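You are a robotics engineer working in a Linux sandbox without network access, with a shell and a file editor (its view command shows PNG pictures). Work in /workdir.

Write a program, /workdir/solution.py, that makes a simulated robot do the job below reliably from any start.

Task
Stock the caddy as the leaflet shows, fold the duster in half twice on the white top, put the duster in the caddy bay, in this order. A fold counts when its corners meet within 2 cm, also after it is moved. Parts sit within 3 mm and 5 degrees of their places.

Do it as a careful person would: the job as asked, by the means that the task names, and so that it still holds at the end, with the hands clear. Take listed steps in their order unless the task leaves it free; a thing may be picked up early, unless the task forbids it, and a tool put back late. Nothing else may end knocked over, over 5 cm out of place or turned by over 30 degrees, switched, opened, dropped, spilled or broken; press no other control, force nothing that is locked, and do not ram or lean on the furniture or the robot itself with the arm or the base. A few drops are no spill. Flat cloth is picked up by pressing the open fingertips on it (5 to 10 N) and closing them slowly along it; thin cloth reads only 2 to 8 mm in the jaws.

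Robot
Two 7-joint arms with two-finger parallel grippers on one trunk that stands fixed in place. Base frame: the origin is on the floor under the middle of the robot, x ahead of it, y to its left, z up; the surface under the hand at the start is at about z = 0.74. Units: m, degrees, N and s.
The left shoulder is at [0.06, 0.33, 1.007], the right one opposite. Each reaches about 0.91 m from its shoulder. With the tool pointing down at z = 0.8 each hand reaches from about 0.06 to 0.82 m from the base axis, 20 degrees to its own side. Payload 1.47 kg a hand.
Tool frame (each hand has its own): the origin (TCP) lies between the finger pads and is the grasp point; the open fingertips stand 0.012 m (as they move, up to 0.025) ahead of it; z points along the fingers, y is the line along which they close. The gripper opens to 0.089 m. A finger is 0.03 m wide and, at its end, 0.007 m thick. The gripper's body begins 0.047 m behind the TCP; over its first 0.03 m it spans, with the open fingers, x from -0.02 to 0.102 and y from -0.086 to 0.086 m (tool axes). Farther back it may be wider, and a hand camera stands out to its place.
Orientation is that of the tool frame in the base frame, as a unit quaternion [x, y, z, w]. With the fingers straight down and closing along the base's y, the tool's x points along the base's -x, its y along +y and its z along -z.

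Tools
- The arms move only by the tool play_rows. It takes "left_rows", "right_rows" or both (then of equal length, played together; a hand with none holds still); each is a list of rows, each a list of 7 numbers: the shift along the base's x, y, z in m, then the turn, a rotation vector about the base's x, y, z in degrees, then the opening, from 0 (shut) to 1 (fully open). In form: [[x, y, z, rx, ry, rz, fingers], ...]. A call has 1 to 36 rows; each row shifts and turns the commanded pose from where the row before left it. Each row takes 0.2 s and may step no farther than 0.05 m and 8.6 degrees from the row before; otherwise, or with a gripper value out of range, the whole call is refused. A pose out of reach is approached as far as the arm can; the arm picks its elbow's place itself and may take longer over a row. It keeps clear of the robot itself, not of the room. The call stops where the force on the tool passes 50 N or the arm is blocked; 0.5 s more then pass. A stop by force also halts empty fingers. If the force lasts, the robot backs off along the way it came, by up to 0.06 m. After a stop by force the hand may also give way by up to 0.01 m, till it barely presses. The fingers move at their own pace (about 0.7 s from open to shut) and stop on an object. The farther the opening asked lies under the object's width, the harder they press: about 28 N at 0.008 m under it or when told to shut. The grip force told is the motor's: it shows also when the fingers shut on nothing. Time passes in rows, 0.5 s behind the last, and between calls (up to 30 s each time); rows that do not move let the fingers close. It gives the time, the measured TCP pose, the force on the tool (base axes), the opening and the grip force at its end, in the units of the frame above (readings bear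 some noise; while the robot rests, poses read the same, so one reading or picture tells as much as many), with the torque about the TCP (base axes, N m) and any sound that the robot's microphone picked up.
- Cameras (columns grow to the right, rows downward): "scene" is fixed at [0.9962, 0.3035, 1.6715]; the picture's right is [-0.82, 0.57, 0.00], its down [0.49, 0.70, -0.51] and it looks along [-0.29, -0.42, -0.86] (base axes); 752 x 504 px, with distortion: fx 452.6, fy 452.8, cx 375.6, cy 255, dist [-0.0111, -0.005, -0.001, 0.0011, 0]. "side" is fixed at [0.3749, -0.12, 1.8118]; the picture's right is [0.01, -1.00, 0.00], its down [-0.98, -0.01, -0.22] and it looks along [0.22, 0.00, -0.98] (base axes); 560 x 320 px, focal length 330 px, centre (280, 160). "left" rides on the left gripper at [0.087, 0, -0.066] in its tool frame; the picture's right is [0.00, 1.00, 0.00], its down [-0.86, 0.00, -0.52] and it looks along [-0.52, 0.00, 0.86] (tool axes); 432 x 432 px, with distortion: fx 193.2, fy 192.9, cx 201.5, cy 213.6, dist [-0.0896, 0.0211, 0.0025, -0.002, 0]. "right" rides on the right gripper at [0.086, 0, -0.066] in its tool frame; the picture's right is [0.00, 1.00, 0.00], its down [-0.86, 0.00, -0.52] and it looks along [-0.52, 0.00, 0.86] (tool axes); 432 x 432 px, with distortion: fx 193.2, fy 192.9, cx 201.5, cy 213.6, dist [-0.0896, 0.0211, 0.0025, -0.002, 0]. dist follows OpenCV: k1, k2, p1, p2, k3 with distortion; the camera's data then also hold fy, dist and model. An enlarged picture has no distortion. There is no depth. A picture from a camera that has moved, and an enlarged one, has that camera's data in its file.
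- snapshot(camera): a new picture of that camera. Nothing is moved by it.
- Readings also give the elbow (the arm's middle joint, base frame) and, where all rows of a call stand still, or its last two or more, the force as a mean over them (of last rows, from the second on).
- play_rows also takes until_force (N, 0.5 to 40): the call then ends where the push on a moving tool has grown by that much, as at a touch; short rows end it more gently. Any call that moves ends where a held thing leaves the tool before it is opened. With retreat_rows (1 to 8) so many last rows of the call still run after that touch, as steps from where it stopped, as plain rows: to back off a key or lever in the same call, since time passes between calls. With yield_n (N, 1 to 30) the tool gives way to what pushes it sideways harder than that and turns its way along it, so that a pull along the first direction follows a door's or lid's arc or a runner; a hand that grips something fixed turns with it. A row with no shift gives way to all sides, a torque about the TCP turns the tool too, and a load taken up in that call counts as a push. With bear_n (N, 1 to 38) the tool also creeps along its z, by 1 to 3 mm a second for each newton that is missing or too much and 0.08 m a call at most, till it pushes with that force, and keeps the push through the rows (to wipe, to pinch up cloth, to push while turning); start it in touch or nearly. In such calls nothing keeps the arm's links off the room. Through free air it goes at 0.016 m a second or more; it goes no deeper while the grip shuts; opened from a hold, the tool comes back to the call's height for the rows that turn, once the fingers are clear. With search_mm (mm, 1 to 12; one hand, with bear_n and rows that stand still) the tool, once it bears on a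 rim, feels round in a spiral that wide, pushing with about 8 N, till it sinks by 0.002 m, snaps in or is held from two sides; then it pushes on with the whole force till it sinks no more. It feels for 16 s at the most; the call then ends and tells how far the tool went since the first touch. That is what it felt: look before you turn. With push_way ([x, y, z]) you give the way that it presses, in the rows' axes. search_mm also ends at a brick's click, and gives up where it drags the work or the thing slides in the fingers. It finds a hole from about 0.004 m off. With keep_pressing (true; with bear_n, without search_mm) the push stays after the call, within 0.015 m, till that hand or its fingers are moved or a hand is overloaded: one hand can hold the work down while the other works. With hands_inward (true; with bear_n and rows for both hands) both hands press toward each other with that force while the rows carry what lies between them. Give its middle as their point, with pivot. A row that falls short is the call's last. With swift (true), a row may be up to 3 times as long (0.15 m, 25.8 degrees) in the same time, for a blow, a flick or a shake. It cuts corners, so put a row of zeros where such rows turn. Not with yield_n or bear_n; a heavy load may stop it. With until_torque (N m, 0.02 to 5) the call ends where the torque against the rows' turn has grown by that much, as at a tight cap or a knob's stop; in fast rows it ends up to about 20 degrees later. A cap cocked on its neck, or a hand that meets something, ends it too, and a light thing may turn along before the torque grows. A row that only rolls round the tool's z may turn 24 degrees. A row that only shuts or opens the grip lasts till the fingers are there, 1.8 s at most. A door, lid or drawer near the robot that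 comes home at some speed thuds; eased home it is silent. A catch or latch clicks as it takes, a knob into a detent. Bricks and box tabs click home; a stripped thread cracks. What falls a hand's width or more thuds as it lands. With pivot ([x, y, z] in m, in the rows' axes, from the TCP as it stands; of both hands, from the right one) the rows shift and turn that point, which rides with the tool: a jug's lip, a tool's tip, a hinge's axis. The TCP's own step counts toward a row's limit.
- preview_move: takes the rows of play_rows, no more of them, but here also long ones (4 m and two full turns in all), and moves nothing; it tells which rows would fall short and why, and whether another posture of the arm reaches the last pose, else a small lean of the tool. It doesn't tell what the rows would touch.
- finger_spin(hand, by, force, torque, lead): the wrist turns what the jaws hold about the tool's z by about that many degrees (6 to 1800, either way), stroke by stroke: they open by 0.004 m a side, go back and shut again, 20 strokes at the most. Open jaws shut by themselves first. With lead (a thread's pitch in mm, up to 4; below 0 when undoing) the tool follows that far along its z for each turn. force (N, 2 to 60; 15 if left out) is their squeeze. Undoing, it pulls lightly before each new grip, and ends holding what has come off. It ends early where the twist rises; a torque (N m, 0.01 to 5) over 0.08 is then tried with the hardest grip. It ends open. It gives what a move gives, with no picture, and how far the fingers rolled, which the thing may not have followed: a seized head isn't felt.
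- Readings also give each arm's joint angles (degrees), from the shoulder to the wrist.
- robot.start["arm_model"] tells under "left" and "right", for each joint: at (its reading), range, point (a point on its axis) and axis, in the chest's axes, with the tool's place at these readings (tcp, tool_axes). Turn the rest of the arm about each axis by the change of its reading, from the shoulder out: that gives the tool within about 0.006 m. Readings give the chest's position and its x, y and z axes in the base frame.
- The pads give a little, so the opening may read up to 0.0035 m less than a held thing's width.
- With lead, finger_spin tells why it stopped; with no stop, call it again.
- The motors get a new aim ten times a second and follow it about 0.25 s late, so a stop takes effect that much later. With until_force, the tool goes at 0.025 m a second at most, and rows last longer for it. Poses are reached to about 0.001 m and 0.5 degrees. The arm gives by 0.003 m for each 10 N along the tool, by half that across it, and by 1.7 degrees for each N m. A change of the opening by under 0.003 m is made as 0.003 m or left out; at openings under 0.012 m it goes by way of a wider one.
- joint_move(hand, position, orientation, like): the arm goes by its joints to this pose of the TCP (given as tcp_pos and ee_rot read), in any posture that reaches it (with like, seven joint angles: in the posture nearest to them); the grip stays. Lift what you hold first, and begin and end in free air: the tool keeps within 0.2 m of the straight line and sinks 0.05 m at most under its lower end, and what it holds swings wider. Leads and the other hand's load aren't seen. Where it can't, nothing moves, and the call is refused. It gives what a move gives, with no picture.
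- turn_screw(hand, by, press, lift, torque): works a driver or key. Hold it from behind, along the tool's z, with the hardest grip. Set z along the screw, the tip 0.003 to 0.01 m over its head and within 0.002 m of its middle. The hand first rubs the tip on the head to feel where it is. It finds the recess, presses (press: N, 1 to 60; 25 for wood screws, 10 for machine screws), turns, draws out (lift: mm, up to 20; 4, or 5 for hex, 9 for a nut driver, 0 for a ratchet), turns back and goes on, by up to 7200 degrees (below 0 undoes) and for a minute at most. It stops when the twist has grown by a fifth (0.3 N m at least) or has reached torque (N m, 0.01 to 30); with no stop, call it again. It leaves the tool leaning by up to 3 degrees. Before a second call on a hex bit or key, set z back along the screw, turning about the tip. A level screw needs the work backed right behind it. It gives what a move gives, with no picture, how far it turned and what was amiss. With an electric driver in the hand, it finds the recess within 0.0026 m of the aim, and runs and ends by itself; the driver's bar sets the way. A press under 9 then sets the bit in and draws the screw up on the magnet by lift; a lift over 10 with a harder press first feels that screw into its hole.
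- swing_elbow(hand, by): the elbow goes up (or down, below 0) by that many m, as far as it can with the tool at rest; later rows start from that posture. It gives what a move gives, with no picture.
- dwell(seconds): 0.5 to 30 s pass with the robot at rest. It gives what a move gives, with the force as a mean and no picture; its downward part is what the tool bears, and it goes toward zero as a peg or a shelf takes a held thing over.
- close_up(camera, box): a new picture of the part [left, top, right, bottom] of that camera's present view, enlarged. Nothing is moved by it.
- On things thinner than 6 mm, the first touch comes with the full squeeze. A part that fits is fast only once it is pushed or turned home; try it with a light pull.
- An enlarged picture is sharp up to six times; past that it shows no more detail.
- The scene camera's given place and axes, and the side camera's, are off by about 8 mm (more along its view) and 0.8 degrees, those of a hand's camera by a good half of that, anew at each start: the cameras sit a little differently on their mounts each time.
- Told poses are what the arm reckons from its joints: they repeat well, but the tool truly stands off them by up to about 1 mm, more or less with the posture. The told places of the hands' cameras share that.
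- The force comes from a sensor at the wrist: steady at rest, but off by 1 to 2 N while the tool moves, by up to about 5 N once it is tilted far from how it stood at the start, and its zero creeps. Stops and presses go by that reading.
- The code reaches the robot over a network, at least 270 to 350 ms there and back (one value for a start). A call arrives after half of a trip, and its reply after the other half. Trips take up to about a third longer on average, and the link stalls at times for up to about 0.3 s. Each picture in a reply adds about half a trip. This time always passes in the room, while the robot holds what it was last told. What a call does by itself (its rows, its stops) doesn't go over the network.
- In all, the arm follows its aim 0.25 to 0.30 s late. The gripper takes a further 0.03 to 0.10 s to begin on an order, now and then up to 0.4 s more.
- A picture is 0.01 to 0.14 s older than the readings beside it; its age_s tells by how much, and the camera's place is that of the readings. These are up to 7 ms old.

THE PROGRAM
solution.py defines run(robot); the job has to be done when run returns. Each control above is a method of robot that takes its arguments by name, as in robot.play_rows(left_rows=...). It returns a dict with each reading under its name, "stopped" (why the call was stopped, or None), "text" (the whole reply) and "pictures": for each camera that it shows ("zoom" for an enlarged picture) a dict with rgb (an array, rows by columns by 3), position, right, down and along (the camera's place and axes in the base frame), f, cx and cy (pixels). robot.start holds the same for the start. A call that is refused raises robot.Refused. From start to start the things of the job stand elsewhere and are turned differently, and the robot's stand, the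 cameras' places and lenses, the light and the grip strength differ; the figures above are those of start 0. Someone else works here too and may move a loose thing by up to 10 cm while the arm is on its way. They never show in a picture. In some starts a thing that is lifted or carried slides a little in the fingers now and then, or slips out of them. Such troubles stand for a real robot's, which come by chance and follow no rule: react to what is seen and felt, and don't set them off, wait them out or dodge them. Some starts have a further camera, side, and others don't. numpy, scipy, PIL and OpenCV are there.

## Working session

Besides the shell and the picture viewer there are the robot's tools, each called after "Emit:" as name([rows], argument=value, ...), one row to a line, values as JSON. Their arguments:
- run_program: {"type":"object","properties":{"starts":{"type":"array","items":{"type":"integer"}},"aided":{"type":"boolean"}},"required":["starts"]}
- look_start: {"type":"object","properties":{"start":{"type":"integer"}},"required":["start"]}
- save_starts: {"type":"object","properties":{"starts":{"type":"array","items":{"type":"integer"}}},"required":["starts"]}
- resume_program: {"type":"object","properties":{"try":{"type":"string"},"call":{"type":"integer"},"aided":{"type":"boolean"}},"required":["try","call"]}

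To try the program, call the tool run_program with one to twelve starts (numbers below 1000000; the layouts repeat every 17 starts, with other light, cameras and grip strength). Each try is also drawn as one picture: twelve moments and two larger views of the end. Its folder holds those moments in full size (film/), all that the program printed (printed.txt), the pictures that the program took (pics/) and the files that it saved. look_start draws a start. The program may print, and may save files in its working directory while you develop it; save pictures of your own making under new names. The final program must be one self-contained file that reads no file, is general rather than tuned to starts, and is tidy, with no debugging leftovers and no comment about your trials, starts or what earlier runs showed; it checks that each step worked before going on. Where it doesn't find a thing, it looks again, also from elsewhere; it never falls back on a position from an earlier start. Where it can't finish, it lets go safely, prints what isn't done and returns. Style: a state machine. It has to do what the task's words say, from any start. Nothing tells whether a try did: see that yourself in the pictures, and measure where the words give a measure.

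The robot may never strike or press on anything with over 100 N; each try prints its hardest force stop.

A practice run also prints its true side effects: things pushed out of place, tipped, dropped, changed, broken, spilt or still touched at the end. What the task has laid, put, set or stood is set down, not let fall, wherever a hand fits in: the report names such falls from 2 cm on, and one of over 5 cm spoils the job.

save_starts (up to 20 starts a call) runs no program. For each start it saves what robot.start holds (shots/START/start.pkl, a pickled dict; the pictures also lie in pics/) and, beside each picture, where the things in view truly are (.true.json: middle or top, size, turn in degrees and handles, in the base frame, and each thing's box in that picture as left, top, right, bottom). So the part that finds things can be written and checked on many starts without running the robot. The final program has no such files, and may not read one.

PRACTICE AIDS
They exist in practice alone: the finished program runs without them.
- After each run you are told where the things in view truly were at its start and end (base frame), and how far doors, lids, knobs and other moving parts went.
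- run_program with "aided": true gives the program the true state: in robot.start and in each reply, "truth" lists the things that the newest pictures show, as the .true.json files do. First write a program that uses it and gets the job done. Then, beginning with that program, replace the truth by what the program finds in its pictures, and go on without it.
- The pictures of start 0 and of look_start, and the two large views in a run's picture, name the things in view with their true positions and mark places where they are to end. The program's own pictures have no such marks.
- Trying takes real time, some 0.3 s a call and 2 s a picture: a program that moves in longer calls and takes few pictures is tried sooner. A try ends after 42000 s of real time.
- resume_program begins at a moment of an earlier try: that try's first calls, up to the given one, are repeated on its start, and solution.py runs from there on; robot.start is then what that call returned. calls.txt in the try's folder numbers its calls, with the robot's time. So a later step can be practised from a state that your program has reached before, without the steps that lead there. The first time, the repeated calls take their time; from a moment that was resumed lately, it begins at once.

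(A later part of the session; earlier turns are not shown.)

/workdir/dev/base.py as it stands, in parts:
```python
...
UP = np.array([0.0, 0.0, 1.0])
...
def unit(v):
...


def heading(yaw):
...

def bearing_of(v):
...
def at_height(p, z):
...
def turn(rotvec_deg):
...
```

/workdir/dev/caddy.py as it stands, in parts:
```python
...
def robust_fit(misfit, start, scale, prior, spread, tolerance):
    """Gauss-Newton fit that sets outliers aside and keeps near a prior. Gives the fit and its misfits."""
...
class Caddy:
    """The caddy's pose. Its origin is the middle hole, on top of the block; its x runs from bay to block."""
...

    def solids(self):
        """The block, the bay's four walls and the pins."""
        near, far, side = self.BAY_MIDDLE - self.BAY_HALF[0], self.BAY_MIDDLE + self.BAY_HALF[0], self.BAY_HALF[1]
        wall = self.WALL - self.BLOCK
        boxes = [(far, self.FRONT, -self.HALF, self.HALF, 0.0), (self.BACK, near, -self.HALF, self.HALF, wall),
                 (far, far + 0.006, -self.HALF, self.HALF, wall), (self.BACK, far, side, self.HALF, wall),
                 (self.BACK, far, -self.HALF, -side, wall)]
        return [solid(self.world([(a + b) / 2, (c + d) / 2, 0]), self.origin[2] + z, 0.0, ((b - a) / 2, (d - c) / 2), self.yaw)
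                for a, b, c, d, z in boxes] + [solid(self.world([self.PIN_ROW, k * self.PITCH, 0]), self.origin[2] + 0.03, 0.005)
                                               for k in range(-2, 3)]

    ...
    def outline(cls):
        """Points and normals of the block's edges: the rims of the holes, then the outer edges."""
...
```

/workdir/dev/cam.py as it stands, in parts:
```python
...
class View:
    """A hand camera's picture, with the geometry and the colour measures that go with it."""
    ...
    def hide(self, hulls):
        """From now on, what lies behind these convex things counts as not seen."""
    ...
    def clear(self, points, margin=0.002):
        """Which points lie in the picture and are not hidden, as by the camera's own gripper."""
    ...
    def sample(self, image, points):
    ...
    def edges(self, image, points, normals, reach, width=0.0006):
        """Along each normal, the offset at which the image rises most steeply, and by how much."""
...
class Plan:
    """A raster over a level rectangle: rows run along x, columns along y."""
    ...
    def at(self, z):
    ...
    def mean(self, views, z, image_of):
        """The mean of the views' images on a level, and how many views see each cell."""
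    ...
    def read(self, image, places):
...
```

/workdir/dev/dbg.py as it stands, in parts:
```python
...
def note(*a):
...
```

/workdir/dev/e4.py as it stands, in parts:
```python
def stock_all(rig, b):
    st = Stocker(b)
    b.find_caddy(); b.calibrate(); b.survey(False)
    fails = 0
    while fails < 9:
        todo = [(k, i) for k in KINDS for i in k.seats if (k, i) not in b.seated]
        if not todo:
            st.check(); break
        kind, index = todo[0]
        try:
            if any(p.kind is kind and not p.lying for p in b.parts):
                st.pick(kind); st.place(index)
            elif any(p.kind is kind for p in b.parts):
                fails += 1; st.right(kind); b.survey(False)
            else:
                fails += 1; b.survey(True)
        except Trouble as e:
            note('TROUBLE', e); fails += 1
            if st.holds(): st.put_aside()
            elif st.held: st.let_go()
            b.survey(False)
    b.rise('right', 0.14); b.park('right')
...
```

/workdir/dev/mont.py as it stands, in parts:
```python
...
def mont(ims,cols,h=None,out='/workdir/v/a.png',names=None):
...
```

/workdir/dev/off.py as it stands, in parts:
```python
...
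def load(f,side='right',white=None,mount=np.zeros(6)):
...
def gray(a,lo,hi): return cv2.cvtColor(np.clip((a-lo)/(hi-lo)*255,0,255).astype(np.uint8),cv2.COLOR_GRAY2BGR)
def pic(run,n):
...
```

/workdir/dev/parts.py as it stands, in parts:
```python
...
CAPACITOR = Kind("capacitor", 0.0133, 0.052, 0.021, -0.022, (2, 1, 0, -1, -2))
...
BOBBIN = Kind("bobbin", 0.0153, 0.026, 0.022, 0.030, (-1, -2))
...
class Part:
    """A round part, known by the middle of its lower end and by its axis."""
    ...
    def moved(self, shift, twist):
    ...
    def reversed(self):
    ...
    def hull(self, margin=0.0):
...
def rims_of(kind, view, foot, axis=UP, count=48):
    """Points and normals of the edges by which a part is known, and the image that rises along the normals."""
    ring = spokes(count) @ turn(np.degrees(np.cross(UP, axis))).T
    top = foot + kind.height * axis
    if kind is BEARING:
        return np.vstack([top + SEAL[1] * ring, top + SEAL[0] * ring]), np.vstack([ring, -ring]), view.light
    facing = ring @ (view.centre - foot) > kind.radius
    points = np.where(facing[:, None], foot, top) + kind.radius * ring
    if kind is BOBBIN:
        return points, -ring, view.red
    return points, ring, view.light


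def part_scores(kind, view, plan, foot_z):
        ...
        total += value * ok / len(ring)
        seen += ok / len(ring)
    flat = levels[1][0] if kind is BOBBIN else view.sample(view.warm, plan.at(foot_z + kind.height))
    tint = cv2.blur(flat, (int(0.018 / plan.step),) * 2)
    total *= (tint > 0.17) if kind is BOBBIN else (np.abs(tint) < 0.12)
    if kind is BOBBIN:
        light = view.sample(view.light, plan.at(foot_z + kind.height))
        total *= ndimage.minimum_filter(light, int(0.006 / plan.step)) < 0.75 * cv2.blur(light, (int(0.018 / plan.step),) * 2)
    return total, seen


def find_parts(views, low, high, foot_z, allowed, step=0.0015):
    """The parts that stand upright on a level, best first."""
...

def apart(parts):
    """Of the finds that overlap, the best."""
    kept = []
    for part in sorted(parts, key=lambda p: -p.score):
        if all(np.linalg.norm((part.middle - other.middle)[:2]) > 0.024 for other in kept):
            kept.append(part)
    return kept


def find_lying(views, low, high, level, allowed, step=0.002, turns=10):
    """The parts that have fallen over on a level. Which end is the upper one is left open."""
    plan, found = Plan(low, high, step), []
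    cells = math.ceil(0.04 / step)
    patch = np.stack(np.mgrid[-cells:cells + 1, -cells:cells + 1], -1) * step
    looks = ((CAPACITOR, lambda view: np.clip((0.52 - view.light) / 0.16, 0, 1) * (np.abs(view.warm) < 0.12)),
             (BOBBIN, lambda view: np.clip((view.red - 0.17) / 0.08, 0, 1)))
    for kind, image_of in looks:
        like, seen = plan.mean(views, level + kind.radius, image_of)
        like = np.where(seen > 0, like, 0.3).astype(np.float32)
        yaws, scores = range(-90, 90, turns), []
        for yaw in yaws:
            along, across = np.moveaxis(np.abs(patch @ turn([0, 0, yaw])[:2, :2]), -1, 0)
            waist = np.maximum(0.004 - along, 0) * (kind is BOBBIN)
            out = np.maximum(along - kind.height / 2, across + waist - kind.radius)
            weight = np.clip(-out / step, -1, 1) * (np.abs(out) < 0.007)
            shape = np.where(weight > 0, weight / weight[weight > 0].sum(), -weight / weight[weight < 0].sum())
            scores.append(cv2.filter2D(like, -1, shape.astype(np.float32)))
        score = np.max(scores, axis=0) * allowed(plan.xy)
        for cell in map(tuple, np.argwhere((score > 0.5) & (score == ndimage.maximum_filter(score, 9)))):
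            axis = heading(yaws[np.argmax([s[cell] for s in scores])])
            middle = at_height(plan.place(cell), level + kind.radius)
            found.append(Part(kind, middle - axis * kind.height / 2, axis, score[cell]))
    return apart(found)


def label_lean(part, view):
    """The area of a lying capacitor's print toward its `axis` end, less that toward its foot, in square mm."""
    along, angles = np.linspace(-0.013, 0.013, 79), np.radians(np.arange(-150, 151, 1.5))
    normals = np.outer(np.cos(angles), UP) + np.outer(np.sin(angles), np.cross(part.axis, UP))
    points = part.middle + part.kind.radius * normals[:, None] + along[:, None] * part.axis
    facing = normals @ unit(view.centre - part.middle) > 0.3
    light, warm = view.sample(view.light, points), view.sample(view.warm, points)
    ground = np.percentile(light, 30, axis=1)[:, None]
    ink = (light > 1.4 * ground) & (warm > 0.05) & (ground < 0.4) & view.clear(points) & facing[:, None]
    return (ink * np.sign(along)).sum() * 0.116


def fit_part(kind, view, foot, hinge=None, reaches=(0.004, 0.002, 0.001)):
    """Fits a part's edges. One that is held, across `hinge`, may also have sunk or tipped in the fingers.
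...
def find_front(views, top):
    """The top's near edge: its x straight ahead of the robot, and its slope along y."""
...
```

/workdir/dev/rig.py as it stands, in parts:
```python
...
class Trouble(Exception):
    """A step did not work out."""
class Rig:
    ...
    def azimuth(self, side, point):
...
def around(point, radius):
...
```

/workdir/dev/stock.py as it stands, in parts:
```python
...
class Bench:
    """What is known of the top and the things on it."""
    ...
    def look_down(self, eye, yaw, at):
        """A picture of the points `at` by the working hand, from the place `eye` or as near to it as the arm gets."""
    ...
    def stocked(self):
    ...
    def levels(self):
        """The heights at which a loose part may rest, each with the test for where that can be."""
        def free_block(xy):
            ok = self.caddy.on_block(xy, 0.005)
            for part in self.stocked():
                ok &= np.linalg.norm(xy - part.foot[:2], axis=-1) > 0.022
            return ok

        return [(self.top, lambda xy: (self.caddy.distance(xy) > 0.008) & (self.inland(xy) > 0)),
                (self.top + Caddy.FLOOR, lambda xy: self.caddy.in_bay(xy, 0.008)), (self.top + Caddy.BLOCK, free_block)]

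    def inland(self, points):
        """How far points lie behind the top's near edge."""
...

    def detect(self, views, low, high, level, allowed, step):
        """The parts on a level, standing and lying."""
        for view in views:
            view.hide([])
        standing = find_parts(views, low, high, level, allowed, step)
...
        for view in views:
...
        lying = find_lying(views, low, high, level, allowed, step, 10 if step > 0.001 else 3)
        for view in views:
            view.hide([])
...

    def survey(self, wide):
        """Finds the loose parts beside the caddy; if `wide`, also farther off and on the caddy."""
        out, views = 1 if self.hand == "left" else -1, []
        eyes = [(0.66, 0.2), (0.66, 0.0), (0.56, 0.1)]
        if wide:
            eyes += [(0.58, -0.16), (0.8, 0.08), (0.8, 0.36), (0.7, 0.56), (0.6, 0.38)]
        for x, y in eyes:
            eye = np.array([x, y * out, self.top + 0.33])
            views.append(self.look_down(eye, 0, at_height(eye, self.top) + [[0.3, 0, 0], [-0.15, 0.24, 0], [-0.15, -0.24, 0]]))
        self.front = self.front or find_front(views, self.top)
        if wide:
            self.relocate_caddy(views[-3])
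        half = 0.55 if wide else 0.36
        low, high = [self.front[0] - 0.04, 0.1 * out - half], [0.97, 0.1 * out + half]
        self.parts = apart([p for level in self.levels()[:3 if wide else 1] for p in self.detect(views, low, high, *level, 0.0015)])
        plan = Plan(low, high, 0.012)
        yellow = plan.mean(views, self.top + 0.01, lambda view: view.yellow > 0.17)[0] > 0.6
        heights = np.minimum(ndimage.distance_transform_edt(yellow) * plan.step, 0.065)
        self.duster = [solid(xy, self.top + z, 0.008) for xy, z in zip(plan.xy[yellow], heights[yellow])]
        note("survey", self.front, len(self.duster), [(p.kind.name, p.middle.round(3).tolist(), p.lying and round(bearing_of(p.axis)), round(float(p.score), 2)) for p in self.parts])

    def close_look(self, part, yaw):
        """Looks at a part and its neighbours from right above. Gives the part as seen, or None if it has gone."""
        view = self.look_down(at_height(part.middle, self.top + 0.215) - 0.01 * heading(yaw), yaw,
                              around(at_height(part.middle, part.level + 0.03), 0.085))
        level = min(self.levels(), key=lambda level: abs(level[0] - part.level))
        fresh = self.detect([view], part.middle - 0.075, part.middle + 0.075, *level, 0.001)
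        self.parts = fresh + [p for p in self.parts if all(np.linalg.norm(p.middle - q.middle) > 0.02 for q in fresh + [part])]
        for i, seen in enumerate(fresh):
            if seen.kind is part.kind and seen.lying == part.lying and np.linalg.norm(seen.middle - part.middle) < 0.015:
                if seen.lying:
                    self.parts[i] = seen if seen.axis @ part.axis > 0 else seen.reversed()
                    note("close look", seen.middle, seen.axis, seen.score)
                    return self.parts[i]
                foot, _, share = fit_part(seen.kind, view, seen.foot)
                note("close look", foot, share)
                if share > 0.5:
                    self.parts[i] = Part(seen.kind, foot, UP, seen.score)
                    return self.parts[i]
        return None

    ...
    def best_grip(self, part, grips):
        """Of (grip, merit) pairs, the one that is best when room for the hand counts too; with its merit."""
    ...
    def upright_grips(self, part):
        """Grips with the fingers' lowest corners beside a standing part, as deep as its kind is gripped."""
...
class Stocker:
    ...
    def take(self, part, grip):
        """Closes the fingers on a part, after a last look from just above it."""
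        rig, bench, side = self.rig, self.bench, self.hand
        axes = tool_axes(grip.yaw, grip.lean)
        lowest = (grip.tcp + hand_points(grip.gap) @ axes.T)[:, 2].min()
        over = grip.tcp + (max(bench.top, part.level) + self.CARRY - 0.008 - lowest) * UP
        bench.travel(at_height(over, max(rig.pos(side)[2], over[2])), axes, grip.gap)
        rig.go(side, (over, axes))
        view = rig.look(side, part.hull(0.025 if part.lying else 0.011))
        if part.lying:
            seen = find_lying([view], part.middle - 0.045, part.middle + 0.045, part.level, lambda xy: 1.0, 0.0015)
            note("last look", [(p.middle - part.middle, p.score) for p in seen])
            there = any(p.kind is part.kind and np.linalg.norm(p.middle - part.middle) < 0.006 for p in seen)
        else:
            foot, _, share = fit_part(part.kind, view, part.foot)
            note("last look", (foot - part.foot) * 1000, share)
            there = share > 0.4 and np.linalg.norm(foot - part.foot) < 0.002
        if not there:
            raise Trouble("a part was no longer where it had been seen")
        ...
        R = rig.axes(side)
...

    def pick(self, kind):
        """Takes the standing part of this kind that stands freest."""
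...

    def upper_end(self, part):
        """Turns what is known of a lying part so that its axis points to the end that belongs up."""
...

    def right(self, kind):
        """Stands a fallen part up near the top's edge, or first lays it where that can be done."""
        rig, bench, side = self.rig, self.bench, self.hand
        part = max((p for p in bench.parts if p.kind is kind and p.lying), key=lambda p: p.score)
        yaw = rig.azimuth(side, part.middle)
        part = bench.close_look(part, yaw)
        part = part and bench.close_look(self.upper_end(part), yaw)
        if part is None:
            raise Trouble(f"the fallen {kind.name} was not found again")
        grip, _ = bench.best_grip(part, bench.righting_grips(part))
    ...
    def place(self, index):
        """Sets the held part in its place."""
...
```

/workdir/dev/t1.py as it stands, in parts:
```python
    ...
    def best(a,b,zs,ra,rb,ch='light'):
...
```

```bash
cd /workdir/dev; ls -la | head -30; python3 - <<'E'
s=open('stock.py').read()
old=s[s.index("        standing = find_parts(views, low, high, level, allowed, step)"):s.index("    def survey(")]
new='''        standing = find_parts(views, low, high, level, allowed, step)
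        sure = [p for p in standing if p.score > 0.88]
        for view in views:
            view.hide([p.hull(0.002) for p in sure + self.stocked()])
        lying = find_lying(views, low, high, level, allowed, step, 10 if step > 0.001 else 3)
        for view in views:
            view.hide([])
        return [p for p in standing if p in sure or p.score > 0.65
                and all(np.linalg.norm(p.middle - q.middle) > 0.03 for q in lying)] + lying

'''
s=s.replace(old,new); open('stock.py','w').write(s)
E
cat > t3.py <<'E'
exec(open('/workdir/dev/off.py').read())
exec(open('/workdir/dev/rig.py').read()); exec(open('/workdir/dev/stock.py').read())
import time,re
for run in ['008_start%d'%k for k in range(1,7)]:
    L=open(f'/workdir/runs/{run}/log.txt').read().split('\n'); pics=[]
    for l in L:
        if ' pic right' in l: pics.append(int(l.split()[0]))
        if '# survey' in l:
            vs=[pic(run,n) for n in pics[-3:]]
            b=Bench(None); b.top=0.7397; b.caddy=Caddy([0.857,-0.37,0.768],0); b.front=find_front(vs,b.top)
            P=b.detect(vs,[0.46,-0.46],[0.97,0.26],*b.levels()[0],0.0015)
            print(run,pics[-1],np.round(b.front,3),' '.join('%s%s%.2f'%(p.kind.name[:2],'L' if p.lying else '',p.score)+(str(p.middle[:2].round(3)) if p.lying or p.score<0.88 else '') for p in P))
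            if pics[-1]>90: break
E
python3 t3.py
```

```text
total 124
drwxr-xr-x 2 agent agent  4096 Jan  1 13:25 .
drwxr-xr-x 9 agent agent  4096 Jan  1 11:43 ..
-rw-r--r-- 1 agent agent  1402 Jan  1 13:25 base.py
-rw-r--r-- 1 agent agent  7780 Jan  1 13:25 caddy.py
-rw-r--r-- 1 agent agent  7364 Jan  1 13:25 cam.py
-rw-r--r-- 1 agent agent  2430 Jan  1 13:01 dbg.py
-rw-r--r-- 1 agent agent  1261 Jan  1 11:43 e1.py
-rw-r--r-- 1 agent agent   927 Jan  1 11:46 e2.py
-rw-r--r-- 1 agent agent  1532 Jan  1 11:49 e3.py
-rw-r--r-- 1 agent agent  1022 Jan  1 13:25 e4.py
-rw-r--r-- 1 agent agent  1353 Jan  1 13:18 e5.py
-rwxr-xr-x 1 agent agent   101 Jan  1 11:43 mk
-rw-r--r-- 1 agent agent   869 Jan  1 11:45 mont.py
-rw-r--r-- 1 agent agent  1452 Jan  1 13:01 off.py
-rw-r--r-- 1 agent agent  9612 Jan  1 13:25 parts.py
-rw-r--r-- 1 agent agent  8038 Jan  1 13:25 rig.py
-rwxr-xr-x 1 agent agent   570 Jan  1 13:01 show
-rw-r--r-- 1 agent agent 23737 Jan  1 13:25 stock.py
-rw-r--r-- 1 agent agent  2926 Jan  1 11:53 t1.py
-rw-r--r-- 1 agent agent  1778 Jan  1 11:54 t2.py
-rw-r--r-- 1 agent agent   885 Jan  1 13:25 t3.py
008_start1 24 [0.496 0.   ] ca1.00 ca1.00 ca1.00 be1.00 bo1.00 be1.00 be0.98 ca0.91 ca0.80[ 0.58  -0.213] boL0.74[0.648 0.059]
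008_start1 65 [0.496 0.   ] ca1.00 bo1.00 be1.00 be1.00 be0.99 ca0.91 ca0.80[ 0.58  -0.213] boL0.74[0.648 0.059]
008_start1 103 [0.496 0.   ] ca1.00 be1.00 bo1.00 be1.00 be1.00 boL0.74[0.648 0.059]
008_start2 25 [0.496 0.   ] ca1.00 ca1.00 ca1.00 ca1.00 be1.00 bo1.00 bo1.00 be1.00 ca0.95 be0.94
008_start2 78 [0.496 0.   ] ca1.00 be1.00 bo1.00 bo1.00 be0.99 ca0.95 be0.90
008_start2 104 [0.496 0.   ] be1.00 bo1.00 bo1.00 be1.00 be0.99 ca0.93
008_start3 25 [0.496 0.   ] ca1.00 ca1.00 ca1.00 ca1.00 ca1.00 be1.00 be1.00 be1.00 bo1.00 bo1.00
008_start3 94 [0.496 0.   ] ca1.00 be1.00 be1.00 be1.00 bo1.00 bo1.00
008_start4 24 [0.494 0.   ] ca1.00 ca1.00 ca1.00 ca1.00 be1.00 be1.00 be1.00 bo1.00 bo1.00 ca0.87[ 0.608 -0.211]
008_start4 82 [0.494 0.   ] ca1.00 be1.00 be1.00 be1.00 bo1.00 bo1.00 ca0.83[ 0.607 -0.211]
008_start4 170 [0.494 0.   ] be1.00 bo1.00 bo1.00 caL0.54[ 0.892 -0.288]
008_start5 24 [0.496 0.   ] ca1.00 ca1.00 ca1.00 ca1.00 be1.00 be1.00 be1.00 bo1.00 bo1.00 ca0.84[ 0.651 -0.211]
008_start6 24 [0.494 0.   ] ca1.00 ca1.00 ca1.00 ca1.00 be1.00 bo1.00 bo1.00 be0.95 be0.93 ca0.71[ 0.589 -0.213]
008_start6 59 [0.494 0.   ] ca1.00 ca1.00 ca1.00 be1.00 bo1.00 bo1.00 be0.96 be0.93 ca0.78[ 0.614 -0.23 ]
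008_start6 71 [ 0.492 -0.01 ] ca1.00 ca1.00 ca1.00 bo1.00 bo1.00 be1.00 be0.96 be0.92
008_start6 122 [0.494 0.   ] bo1.00 bo1.00 be0.99 be0.95 be0.90 ca0.71[ 0.613 -0.23 ]
```

```bash
cd /workdir/dev; cat > t4.py <<'E'
exec(open('/workdir/dev/off.py').read())
vs=[pic('008_start6',n) for n in (55,57,59)]
m=vs[0].meta
v=pic('009_start6',2); v=View(dict(pickle.load(open(f'/workdir/runs/009_start6/c/002.pkl','rb')),rgb=v.rgb),0.089,m['white'],m['mount'])
plan=Plan([0.57,-0.28],[0.68,-0.17],0.0005); ims=[]
for x in vs+[v]:
    L=x.sample(x.light,plan.at(0.753)); ims.append(gray(L,0,0.8)); print(L[108,56:140:4].round(2)); print(x.sample(x.warm,plan.at(0.753))[108,56:140:4].round(2))
for x in vs+[v]:
    ims.append(gray(x.sample(np.clip((0.52 - x.light) / 0.16, 0, 1) * (np.abs(x.warm) < 0.12),plan.at(0.753))*x.clear(plan.at(0.753)),0,1))
mont(ims,4,300)
E
python3 t4.py
```

```text
[0.22 0.18 0.12 0.13 0.18 0.24 0.27 0.29 0.29 0.28 0.26 0.23 0.21 0.2  0.2  0.26 0.34 0.39 0.45 0.49 0.51]
[ 0.21  0.16  0.13  0.05  0.   -0.    0.    0.   -0.01 -0.01  0.    0.02  0.01  0.02  0.03  0.02  0.01  0.02  0.03  0.02  0.02]
[0.47 0.47 0.47 0.44 0.41 0.4  0.37 0.34 0.3  0.28 0.25 0.23 0.21 0.2  0.18 0.17 0.19 0.21 0.29 0.41 0.5 ]
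[-0.03 -0.03 -0.03 -0.03 -0.02 -0.02 -0.01  0.01  0.02  0.01  0.02  0.03  0.04  0.05  0.03  0.04  0.05  0.03  0.01  0.    0.  ]
[0.14 0.18 0.23 0.3  0.35 0.37 0.39 0.39 0.36 0.33 0.3  0.27 0.25 0.22 0.2  0.22 0.3  0.4  0.49 0.57 0.63]
[ 0.26  0.09  0.   -0.01 -0.02 -0.02 -0.02 -0.02 -0.01  0.01  0.01  0.01  0.01  0.03  0.02  0.02  0.01  0.01  0.01  0.01  0.01]
[0.32 0.19 0.09 0.11 0.14 0.18 0.3  0.37 0.43 0.41 0.39 0.35 0.33 0.31 0.29 0.47 0.73 0.74 0.79 0.8  0.81]
[ 0.16  0.08  0.12  0.02  0.08  0.06 -0.01 -0.   -0.01 -0.01  0.    0.01  0.02  0.02  0.01  0.03  0.02  0.01  0.02  0.02  0.02]
```

View /workdir/v/a.png

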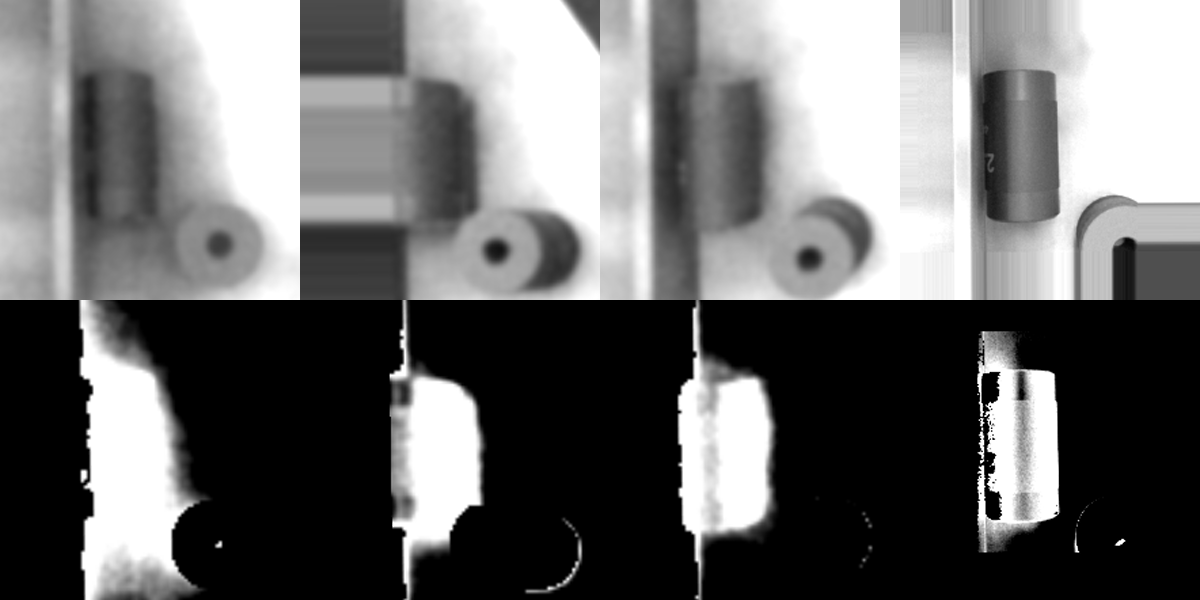

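```bash
cd /workdir/dev; python3 - <<'E'
s=open('parts.py').read()
a=s.index("    if kind is BOBBIN:\n        light = view.sample"); b=s.index("    return total, seen")
s=s[:a]+s[b:]
a=s.index("def find_lying("); b=s.index("def label_lean(")
s=s[:a]+'''def find_lying(views, low, high, level, allowed, step=0.002, turns=10):
    """The parts that have fallen over on a level. Which end is the upper one is left open."""
    plan, found = Plan(low, high, step), []
    cells = math.ceil(0.036 / step)
    patch = np.stack(np.mgrid[-cells:cells + 1, -cells:cells + 1], -1) * step
    for kind in (CAPACITOR, BOBBIN):
        z, half = level + kind.radius, kind.height / 2
        image, seen = plan.mean(views, z, lambda view: view.red / 0.1 if kind is BOBBIN else -np.log(view.light) / 0.25)
        image = image[tuple(ndimage.distance_transform_edt(seen == 0, return_distances=False, return_indices=True))]
        tint = cv2.blur(plan.mean(views, z, lambda view: view.red if kind is BOBBIN else view.warm)[0], (int(0.016 / step),) * 2)
        yaws, scores = range(-90, 90, turns), []
        for yaw in yaws:
            along, across = np.moveaxis(patch @ turn([0, 0, yaw])[:2, :2], -1, 0)
            waist = np.maximum(0.004 - np.abs(along), 0) * (kind is BOBBIN)
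            sides = [(s * along - half, np.abs(across) < kind.radius - 0.002) for s in (1, -1)]
            sides += [(s * across + waist - kind.radius, np.abs(along - a * half) < half / 3)
                      for s in (1, -1) for a in (-0.6, 0.0, 0.6)]
            total = 0.0
            for (out, span), share in zip(sides, [0.2] * 2 + [0.1] * 6):
                inner, outer = (span * np.maximum(1 - np.abs(out + s * 1.5 * step) / (1.5 * step), 0) for s in (1, -1))
                edge = (inner / inner.sum() - outer / outer.sum()).astype(np.float32)
                total = total + share * np.tanh(cv2.filter2D(image, -1, edge))
            scores.append(total)
        score = np.max(scores, axis=0) * allowed(plan.xy) * (seen > 0) * (tint > 0.2 if kind is BOBBIN else np.abs(tint) < 0.08)
        for cell in map(tuple, np.argwhere((score > 0.55) & (score == ndimage.maximum_filter(score, 9)))):
            axis = heading(yaws[np.argmax([s[cell] for s in scores])])
            found.append(Part(kind, at_height(plan.place(cell), z) - axis * half, axis, score[cell]))
    return apart(found)


'''+s[b:]
open('parts.py','w').write(s)
s=open('stock.py').read()
s=s.replace("lying = find_lying(views, low, high, level, allowed, step, 10 if step > 0.001 else 3)","lying = find_lying(views, low, high, level, allowed, *((0.002, 10) if step > 0.001 else (0.001, 4)))")
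open('stock.py','w').write(s)
E
time python3 t3.py; cat > t4.py <<'E'
exec(open('/workdir/dev/off.py').read())
m=pic('008_start6',55).meta
for n in (2,4,6,8):
    v=pic('009_start6',n); v=View(dict(pickle.load(open(f'/workdir/runs/009_start6/c/{n:03d}.pkl','rb')),rgb=v.rgb),0.089,m['white'],m['mount'])
    L=find_lying([v],[0.56,-0.3],[0.69,-0.17],0.7396,lambda xy:1.0,0.001,4); print([(p.kind.name,p.middle,p.axis,p.score,label_lean(p,v)) for p in L],[(p.kind.name,p.foot,p.score) for p in find_parts([v],[0.56,-0.3],[0.69,-0.17],0.7396,lambda xy:1.0,0.001)])
E
python3 t4.py
```

```text
008_start1 24 [0.496 0.   ] ca1.00 ca1.00 ca1.00 be1.00 bo1.00 bo1.00 be1.00 be0.98 ca0.91 caL0.74[ 0.58  -0.214]
008_start1 65 [0.496 0.   ] ca1.00 bo1.00 bo1.00 be1.00 be1.00 be0.99 ca0.91 caL0.74[ 0.58  -0.214] caL0.55[ 0.902 -0.288]
008_start1 103 [0.496 0.   ] ca1.00 be1.00 bo1.00 bo1.00 be1.00 be1.00
008_start2 25 [0.496 0.   ] ca1.00 ca1.00 ca1.00 ca1.00 be1.00 bo1.00 bo1.00 be1.00 ca0.95 be0.94 caL0.71[0.498 0.046]
008_start2 78 [0.496 0.   ] ca1.00 be1.00 bo1.00 bo1.00 be0.99 ca0.95 be0.90 caL0.70[0.498 0.048]
008_start2 104 [0.496 0.   ] be1.00 bo1.00 bo1.00 be1.00 be0.99 ca0.93 caL0.59[0.498 0.05 ]
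008_start3 25 [0.496 0.   ] ca1.00 ca1.00 ca1.00 ca1.00 ca1.00 be1.00 be1.00 be1.00 bo1.00 bo1.00
008_start3 94 [0.496 0.   ] ca1.00 be1.00 be1.00 be1.00 bo1.00 bo1.00
008_start4 24 [0.494 0.   ] ca1.00 ca1.00 ca1.00 ca1.00 be1.00 be1.00 be1.00 bo1.00 bo1.00 caL0.69[ 0.608 -0.226]
008_start4 82 [0.494 0.   ] ca1.00 be1.00 be1.00 be1.00 bo1.00 bo1.00 caL0.69[ 0.608 -0.226]
008_start4 170 [0.494 0.   ] be1.00 bo1.00 bo1.00 caL0.75[ 0.892 -0.288] caL0.59[ 0.892 -0.338]
008_start5 24 [0.496 0.   ] ca1.00 ca1.00 ca1.00 ca1.00 be1.00 be1.00 be1.00 bo1.00 bo1.00 caL0.70[ 0.65  -0.226] caL0.67[0.498 0.038]
008_start6 24 [0.494 0.   ] ca1.00 ca1.00 ca1.00 ca1.00 be1.00 bo1.00 bo1.00 be0.95 be0.93 caL0.70[ 0.574 -0.212] caL0.68[0.496 0.034] caL0.66[ 0.592 -0.228] caL0.57[ 0.662 -0.23 ]
008_start6 59 [0.494 0.   ] ca1.00 ca1.00 ca1.00 be1.00 bo1.00 bo1.00 be0.96 be0.93 caL0.68[ 0.642 -0.236] caL0.67[ 0.612 -0.236] caL0.61[0.496 0.036]
008_start6 71 [ 0.492 -0.01 ] ca1.00 ca1.00 ca1.00 bo1.00 bo1.00 be1.00 be0.96 be0.92 caL0.73[0.494 0.038] caL0.68[ 0.642 -0.236] caL0.67[ 0.616 -0.234] caL0.60[ 0.906 -0.29 ]
008_start6 122 [0.494 0.   ] bo1.00 bo1.00 be0.99 be0.95 be0.90 caL0.67[ 0.616 -0.234] caL0.66[ 0.642 -0.236] caL0.62[ 0.906 -0.29 ] caL0.59[ 0.892 -0.34 ] caL0.59[ 0.892 -0.392] caL0.58[0.496 0.036]
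[('capacitor', array([ 0.623 , -0.236 ,  0.7529]), array([0.9994, 0.0349, 0.    ]), np.float32(0.8812391), np.float64(15.312000000000001)), ('bobbin', array([ 0.657 , -0.202 ,  0.7549]), array([0.4067, 0.9135, 0.    ]), np.float32(0.60677963), np.float64(-94.424))] [('capacitor', array([ 0.613 , -0.236 ,  0.7396]), np.float32(0.7134294)), ('bearing', array([ 0.641 , -0.236 ,  0.7396]), np.float32(0.5723618))]
[('capacitor', array([ 0.643 , -0.24  ,  0.7529]), array([ 0.342 , -0.9397,  0.    ]), np.float32(0.64345276), np.float64(2.204)), ('capacitor', array([ 0.608 , -0.24  ,  0.7529]), array([0.342 , 0.9397, 0.    ]), np.float32(0.5869724), np.float64(-9.048))] [('capacitor', array([ 0.624 , -0.223 ,  0.7396]), np.float32(0.7408812)), ('capacitor', array([ 0.62  , -0.199 ,  0.7396]), np.float32(0.56406975)), ('bobbin', array([ 0.658 , -0.2   ,  0.7396]), np.float32(0.5555556))]
[('capacitor', array([ 0.621 , -0.236 ,  0.7529]), array([0.9994, 0.0349, 0.    ]), np.float32(0.89260453), np.float64(12.064)), ('capacitor', array([ 0.657 , -0.237 ,  0.7529]), array([ 0.9994, -0.0349,  0.    ]), np.float32(0.5763761), np.float64(0.0))] [('capacitor', array([ 0.643 , -0.237 ,  0.7396]), np.float32(0.63672715))]
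[('capacitor', array([ 0.618 , -0.237 ,  0.7529]), array([0.9994, 0.0349, 0.    ]), np.float32(0.7721606), np.float64(16.124000000000002)), ('bobbin', array([ 0.648 , -0.205 ,  0.7549]), array([0.829 , 0.5592, 0.    ]), np.float32(0.61788154), np.float64(11.020000000000001)), ('capacitor', array([ 0.647 , -0.232 ,  0.7529]), array([0.4067, 0.9135, 0.    ]), np.float32(0.56828094), np.float64(1.276))] [('capacitor', array([ 0.611 , -0.235 ,  0.7396]), np.float32(0.9402152)), ('bearing', array([ 0.65  , -0.235 ,  0.7396]), np.float32(0.5858837)), ('bobbin', array([ 0.659 , -0.201 ,  0.7396]), np.float32(0.5653621))]
real	1m4.414s
user	1m6.170s
sys	0m3.790s
```

```bash
cd /workdir/dev; python3 - <<'E'
s=open('parts.py').read()
s=s.replace('''def label_lean(''','''def fit_lying(part, view):
    """Fits a lying part's outline. Gives the part, scored by the share of its visible edge points that fit."""
    kind = part.kind
    image = -view.red if kind is BOBBIN else view.light
    spans = np.linspace(0.5, 0.9, 6) if kind is BOBBIN else np.linspace(0.1, 0.9, 6)
    for reach in (0.005, 0.0025, 0.0012):
        sight = view.centre - part.middle
        across = unit(np.cross(part.axis, sight))
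        facing = np.cross(across, part.axis)
        edge = [(part.middle + a * t * kind.height / 2 * part.axis + s * kind.radius * across, s * across)
                for t in spans for a in (1, -1) for s in (1, -1)]
        for s, angle in itertools.product((1, -1), np.radians(np.linspace(-55, 55, 12))):
            rim = (kind.radius - 0.0007) * (math.cos(angle) * facing + math.sin(angle) * across)
            edge.append((part.middle + s * kind.height / 2 * part.axis + rim * np.sign(kind.height / 2 - s * sight @ part.axis),
                         s * part.axis))
        P, N = np.moveaxis(np.array(edge), 1, 0)
        offset, rise = view.edges(image, P, N, reach, max(0.0004, reach / 5))
        ok = rise > 0.015
        if ok.sum() < 12:
            return Part(kind, part.foot, part.axis, 0.0)
        effect = np.column_stack([N[:, :2], np.cross(P - part.middle, N)[:, 2]])[ok]
        x, rest = robust_fit(lambda x: effect @ x - offset[ok], np.zeros(3), [0.001, 0.001, 0.02], np.zeros(3),
                             np.array([0.02, 0.02, 1.0]), reach / 5)
        twist = turn([0, 0, math.degrees(x[2])])
        part = part.moved(part.middle + [x[0], x[1], 0] - twist @ part.middle, twist)
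    return Part(kind, part.foot, part.axis, (np.abs(rest) < 0.0006).sum() / max(view.clear(P + N * 0.001).sum(), 24))


def verified(part, view):
    """A rough find fitted to a close view and scored by how well it fits."""
    if not part.lying:
        foot, _, share = fit_part(part.kind, view, part.foot)
        return Part(part.kind, foot, UP, share)
    axes = [turn([0, 0, yaw]) @ part.axis for yaw in ((0, 90) if part.kind is BOBBIN else (0,))]
    return max((fit_lying(Part(part.kind, part.middle - axis * part.kind.height / 2, axis), view) for axis in axes),
               key=lambda p: p.score)


def label_lean(''')
s=s.replace('''def apart(parts):
    """Of the finds that overlap, the best."""
    kept = []
    for part in sorted(parts, key=lambda p: -p.score):''','''def apart(parts, rank=lambda part: part.score):
    """Of the finds that overlap, the best."""
    kept = []
    for part in sorted(parts, key=rank, reverse=True):''')
open('parts.py','w').write(s)

s=open('stock.py').read()
a=s.index("    def detect("); b=s.index("    def survey(")
s=s[:a]+'''    def detect(self, views, low, high, level, allowed, close=False):
        """What looks like a part on a level, standing or lying."""
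        standing = find_parts(views, low, high, level, allowed, 0.001 if close else 0.0015)
        for view in views:
            view.hide([] if close else [p.hull(0.002) for p in self.stocked() + standing if p.score > 0.88])
        lying = find_lying(views, low, high, level, allowed, *((0.001, 5) if close else (0.002, 10)))
        for view in views:
            view.hide([])
        return standing + lying

'''+s[b:]
s=s.replace('''        self.parts = apart([p for level in self.levels()[:3 if wide else 1] for p in self.detect(views, low, high, *level, 0.0015)])
''','''        finds = [p for level in self.levels()[:3 if wide else 1] for p in self.detect(views, low, high, *level)]
        self.parts = apart([p for p in finds if p.score > 0.6], lambda p: p.score - 0.2 * p.lying)
''')
s=s.replace("(self.inland(xy) > 0)),","(self.inland(xy) > 0.01)),")
a=s.index("    def close_look("); b=s.index("    def solids(")
s=s[:a]+'''    def close_look(self, part, yaw):
        """Looks at a part and its neighbours from right above. Gives the part as seen, or None if it is not there."""
        view = self.look_down(at_height(part.middle, self.top + 0.215) - 0.01 * heading(yaw), yaw,
                              around(at_height(part.middle, part.level + 0.03), 0.085))
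        level = min(self.levels(), key=lambda level: abs(level[0] - part.level))
        fits = [verified(p, view) for p in self.detect([view], part.middle - 0.075, part.middle + 0.075, *level, True)]
        fresh = apart([p for p in fits if p.score > 0.55])
        note("close look", [(p.kind.name, p.middle.round(4).tolist(), p.lying and round(bearing_of(p.axis)), round(float(p.score), 2)) for p in fits])
        fresh = [p.reversed() if p.lying and p.axis @ part.axis < 0 else p for p in fresh]
        self.parts = fresh + [p for p in self.parts if p is not part and all(math.dist(p.middle[:2], q.middle[:2]) > (
            0.04 if p.lying or q.lying else 0.02) for q in fresh)]
        same = [p for p in fresh if p.kind is part.kind and math.dist(p.middle[:2], part.middle[:2]) < 0.025]
        return same[0] if same else None

'''+s[b:]
a=s.index("    def pick("); b=s.index("    def upper_end(")
s=s[:a]+'''    def choose(self, kind):
        """Of the parts of a kind, the one that is easiest to take, seen from close by. None if there is none."""
        bench = self.bench
        while any(p.kind is kind for p in bench.parts):
            plans = [(p, *bench.best_grip(p, [] if p.lying else bench.upright_grips(p))) for p in bench.parts if p.kind is kind]
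            part, grip, _ = max(plans, key=lambda plan: max(plan[2], -1.0) + 0.03 * min(plan[0].score, 0.8))
            part = bench.close_look(part, grip.yaw if grip else self.rig.azimuth(self.hand, part.middle))
            if part:
                return part
        return None

    def pick(self, part):
        grip, _ = self.bench.best_grip(part, self.bench.upright_grips(part))
        if not grip:
            raise Trouble(f"a {part.kind.name} stands where it cannot be taken")
        note("pick", part.kind.name, grip[1:])
        self.take(part, grip)

'''+s[b:]
s=s.replace('''    def right(self, kind):''','''    def right(self, part):''')
s=s.replace('''        part = max((p for p in bench.parts if p.kind is kind and p.lying), key=lambda p: p.score)
        yaw = rig.azimuth(side, part.middle)
        part = bench.close_look(part, yaw)
        part = part and bench.close_look(self.upper_end(part), yaw)
        if part is None:
''','''        kind, bench.parts = part.kind, [p for p in bench.parts if p is not part]
        part = bench.close_look(self.upper_end(part), rig.azimuth(side, part.middle))
        if part is None or not part.lying:
''')
a=s.index("        if part.lying:\n            seen = find_lying"); b=s.index("        if not there:")
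s=s[:a]+'''        seen = verified(part, view)
        note("last look", (seen.middle - part.middle) * 1000, seen.score)
'''+s[b:].replace("        if not there:","        if seen.score < 0.4 or np.linalg.norm(seen.middle - part.middle) > 0.0025:")
s=s.replace("part.hull(0.025 if part.lying else 0.011)","part.hull(0.011)")
open('stock.py','w').write(s)
s=open('e4.py').read()
a=s.index("            if any(p.kind is kind and not"); b=s.index("            else:")
s=s[:a]+'''            part = st.choose(kind)
            if part and not part.lying:
                st.pick(part); st.place(index)
            elif part:
                fails += 1; st.right(part); b.survey(False)
'''+s[b:]
open('e4.py','w').write(s)
E
cat > t4.py <<'E'
exec(open('/workdir/dev/off.py').read())
m=pic('008_start6',55).meta
for n in (2,6):
    v=pic('009_start6',n); v=View(dict(pickle.load(open(f'/workdir/runs/009_start6/c/{n:03d}.pkl','rb')),rgb=v.rgb),0.089,m['white'],m['mount'])
    L=find_lying([v],[0.56,-0.3],[0.69,-0.17],0.7396,lambda xy:1.0,0.001,4)+find_parts([v],[0.56,-0.3],[0.69,-0.17],0.7396,lambda xy:1.0,0.001)
    print([(p.kind.name,p.middle,p.axis,p.score) for p in [verified(p,v) for p in L]])
for run,n in (('008_start6',61),('008_start6',43),('008_start6',26)):
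    v=pic(run,n); c=v.centre
    L=find_lying([v],c-0.075,c+0.075,0.7396,lambda xy:1.0,0.001,5)+find_parts([v],c-0.075,c+0.075,0.7396,lambda xy:1.0,0.001)
    print([(p.kind.name,p.lying,p.middle[:2].round(3),round(float(p.score),2)) for p in [verified(p,v) for p in L]])
E
python3 t4.py; ./mk base.py cam.py caddy.py parts.py rig.py stock.py dbg.py e4.py
```

```text
[('capacitor', array([ 0.6231, -0.2354,  0.7529]), array([0.9996, 0.0271, 0.    ]), np.float64(0.9791666666666666)), ('bobbin', array([ 0.6572, -0.198 ,  0.7549]), array([-0.968,  0.251,  0.   ]), np.float64(0.3333333333333333)), ('capacitor', array([ 0.613 , -0.236 ,  0.7656]), array([0., 0., 1.]), np.float64(0.3541666666666667)), ('bearing', array([ 0.6413, -0.2357,  0.7446]), array([0., 0., 1.]), np.float64(0.2708333333333333))]
[('capacitor', array([ 0.6205, -0.2353,  0.7529]), array([0.9996, 0.0281, 0.    ]), np.float64(0.7083333333333334)), ('capacitor', array([ 0.6586, -0.2388,  0.7529]), array([ 0.9804, -0.1968,  0.    ]), np.float64(0.5555555555555556)), ('capacitor', array([ 0.6428, -0.2369,  0.7656]), array([0., 0., 1.]), np.float64(0.375))]
[('capacitor', np.True_, array([ 0.644, -0.143]), 0.28), ('bobbin', np.True_, array([ 0.587, -0.028]), 0.35), ('capacitor', np.True_, array([ 0.698, -0.003]), 0.31), ('capacitor', np.True_, array([ 0.59 , -0.141]), 0.29), ('capacitor', np.True_, array([ 0.692, -0.137]), 0.28), ('capacitor', np.True_, array([ 0.621, -0.127]), 0.25), ('capacitor', np.True_, array([ 0.681, -0.069]), 0.31), ('capacitor', np.False_, array([ 0.667, -0.069]), 0.98), ('bearing', np.False_, array([ 0.642, -0.128]), 1.0), ('bearing', np.False_, array([ 0.701, -0.014]), 0.98), ('bobbin', np.False_, array([ 0.585, -0.028]), 0.74), ('capacitor', np.False_, array([ 0.645, -0.105]), 0.38), ('capacitor',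 np.False_, array([ 0.693, -0.143]), 0.88), ('capacitor', np.False_, array([ 0.588, -0.134]), 0.5)]
[('bobbin', np.True_, array([ 0.645, -0.201]), 0.0), ('capacitor', np.False_, array([ 0.587, -0.214]), 0.85), ('capacitor', np.False_, array([ 0.581, -0.155]), 0.35), ('capacitor', np.False_, array([ 0.56 , -0.236]), 0.23)]
[('capacitor', np.True_, array([ 0.582, -0.128]), 0.37), ('capacitor', np.True_, array([ 0.45 , -0.166]), 0.54), ('capacitor', np.True_, array([ 0.554, -0.208]), 0.42), ('capacitor', np.True_, array([ 0.6  , -0.213]), 0.23), ('capacitor', np.False_, array([ 0.541, -0.207]), 1.0), ('capacitor', np.False_, array([ 0.587, -0.213]), 0.81), ('bearing', np.False_, array([ 0.583, -0.136]), 0.94)]
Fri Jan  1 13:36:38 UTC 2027
```

```bash
cd /workdir/dev; sed -i 's/fresh = apart(\[p for p in fits if p.score > 0.55\])/fresh = apart([p for p in fits if p.score > 0.6])/' stock.py; ./mk base.py cam.py caddy.py parts.py rig.py stock.py dbg.py e4.py
cat > lg <<'E'
#!/bin/bash
# lg run-prefix pattern
for d in /workdir/runs/$1*; do echo "== $(basename $d)"; grep -E "$2" $d/log.txt | sed -E 's/  # //; s/ +/ /g; s/(\.[0-9]{3})[0-9]+/\1/g' | cut -c1-${3:-200}; done
E
chmod +x lg
```

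```text
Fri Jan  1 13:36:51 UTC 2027
```

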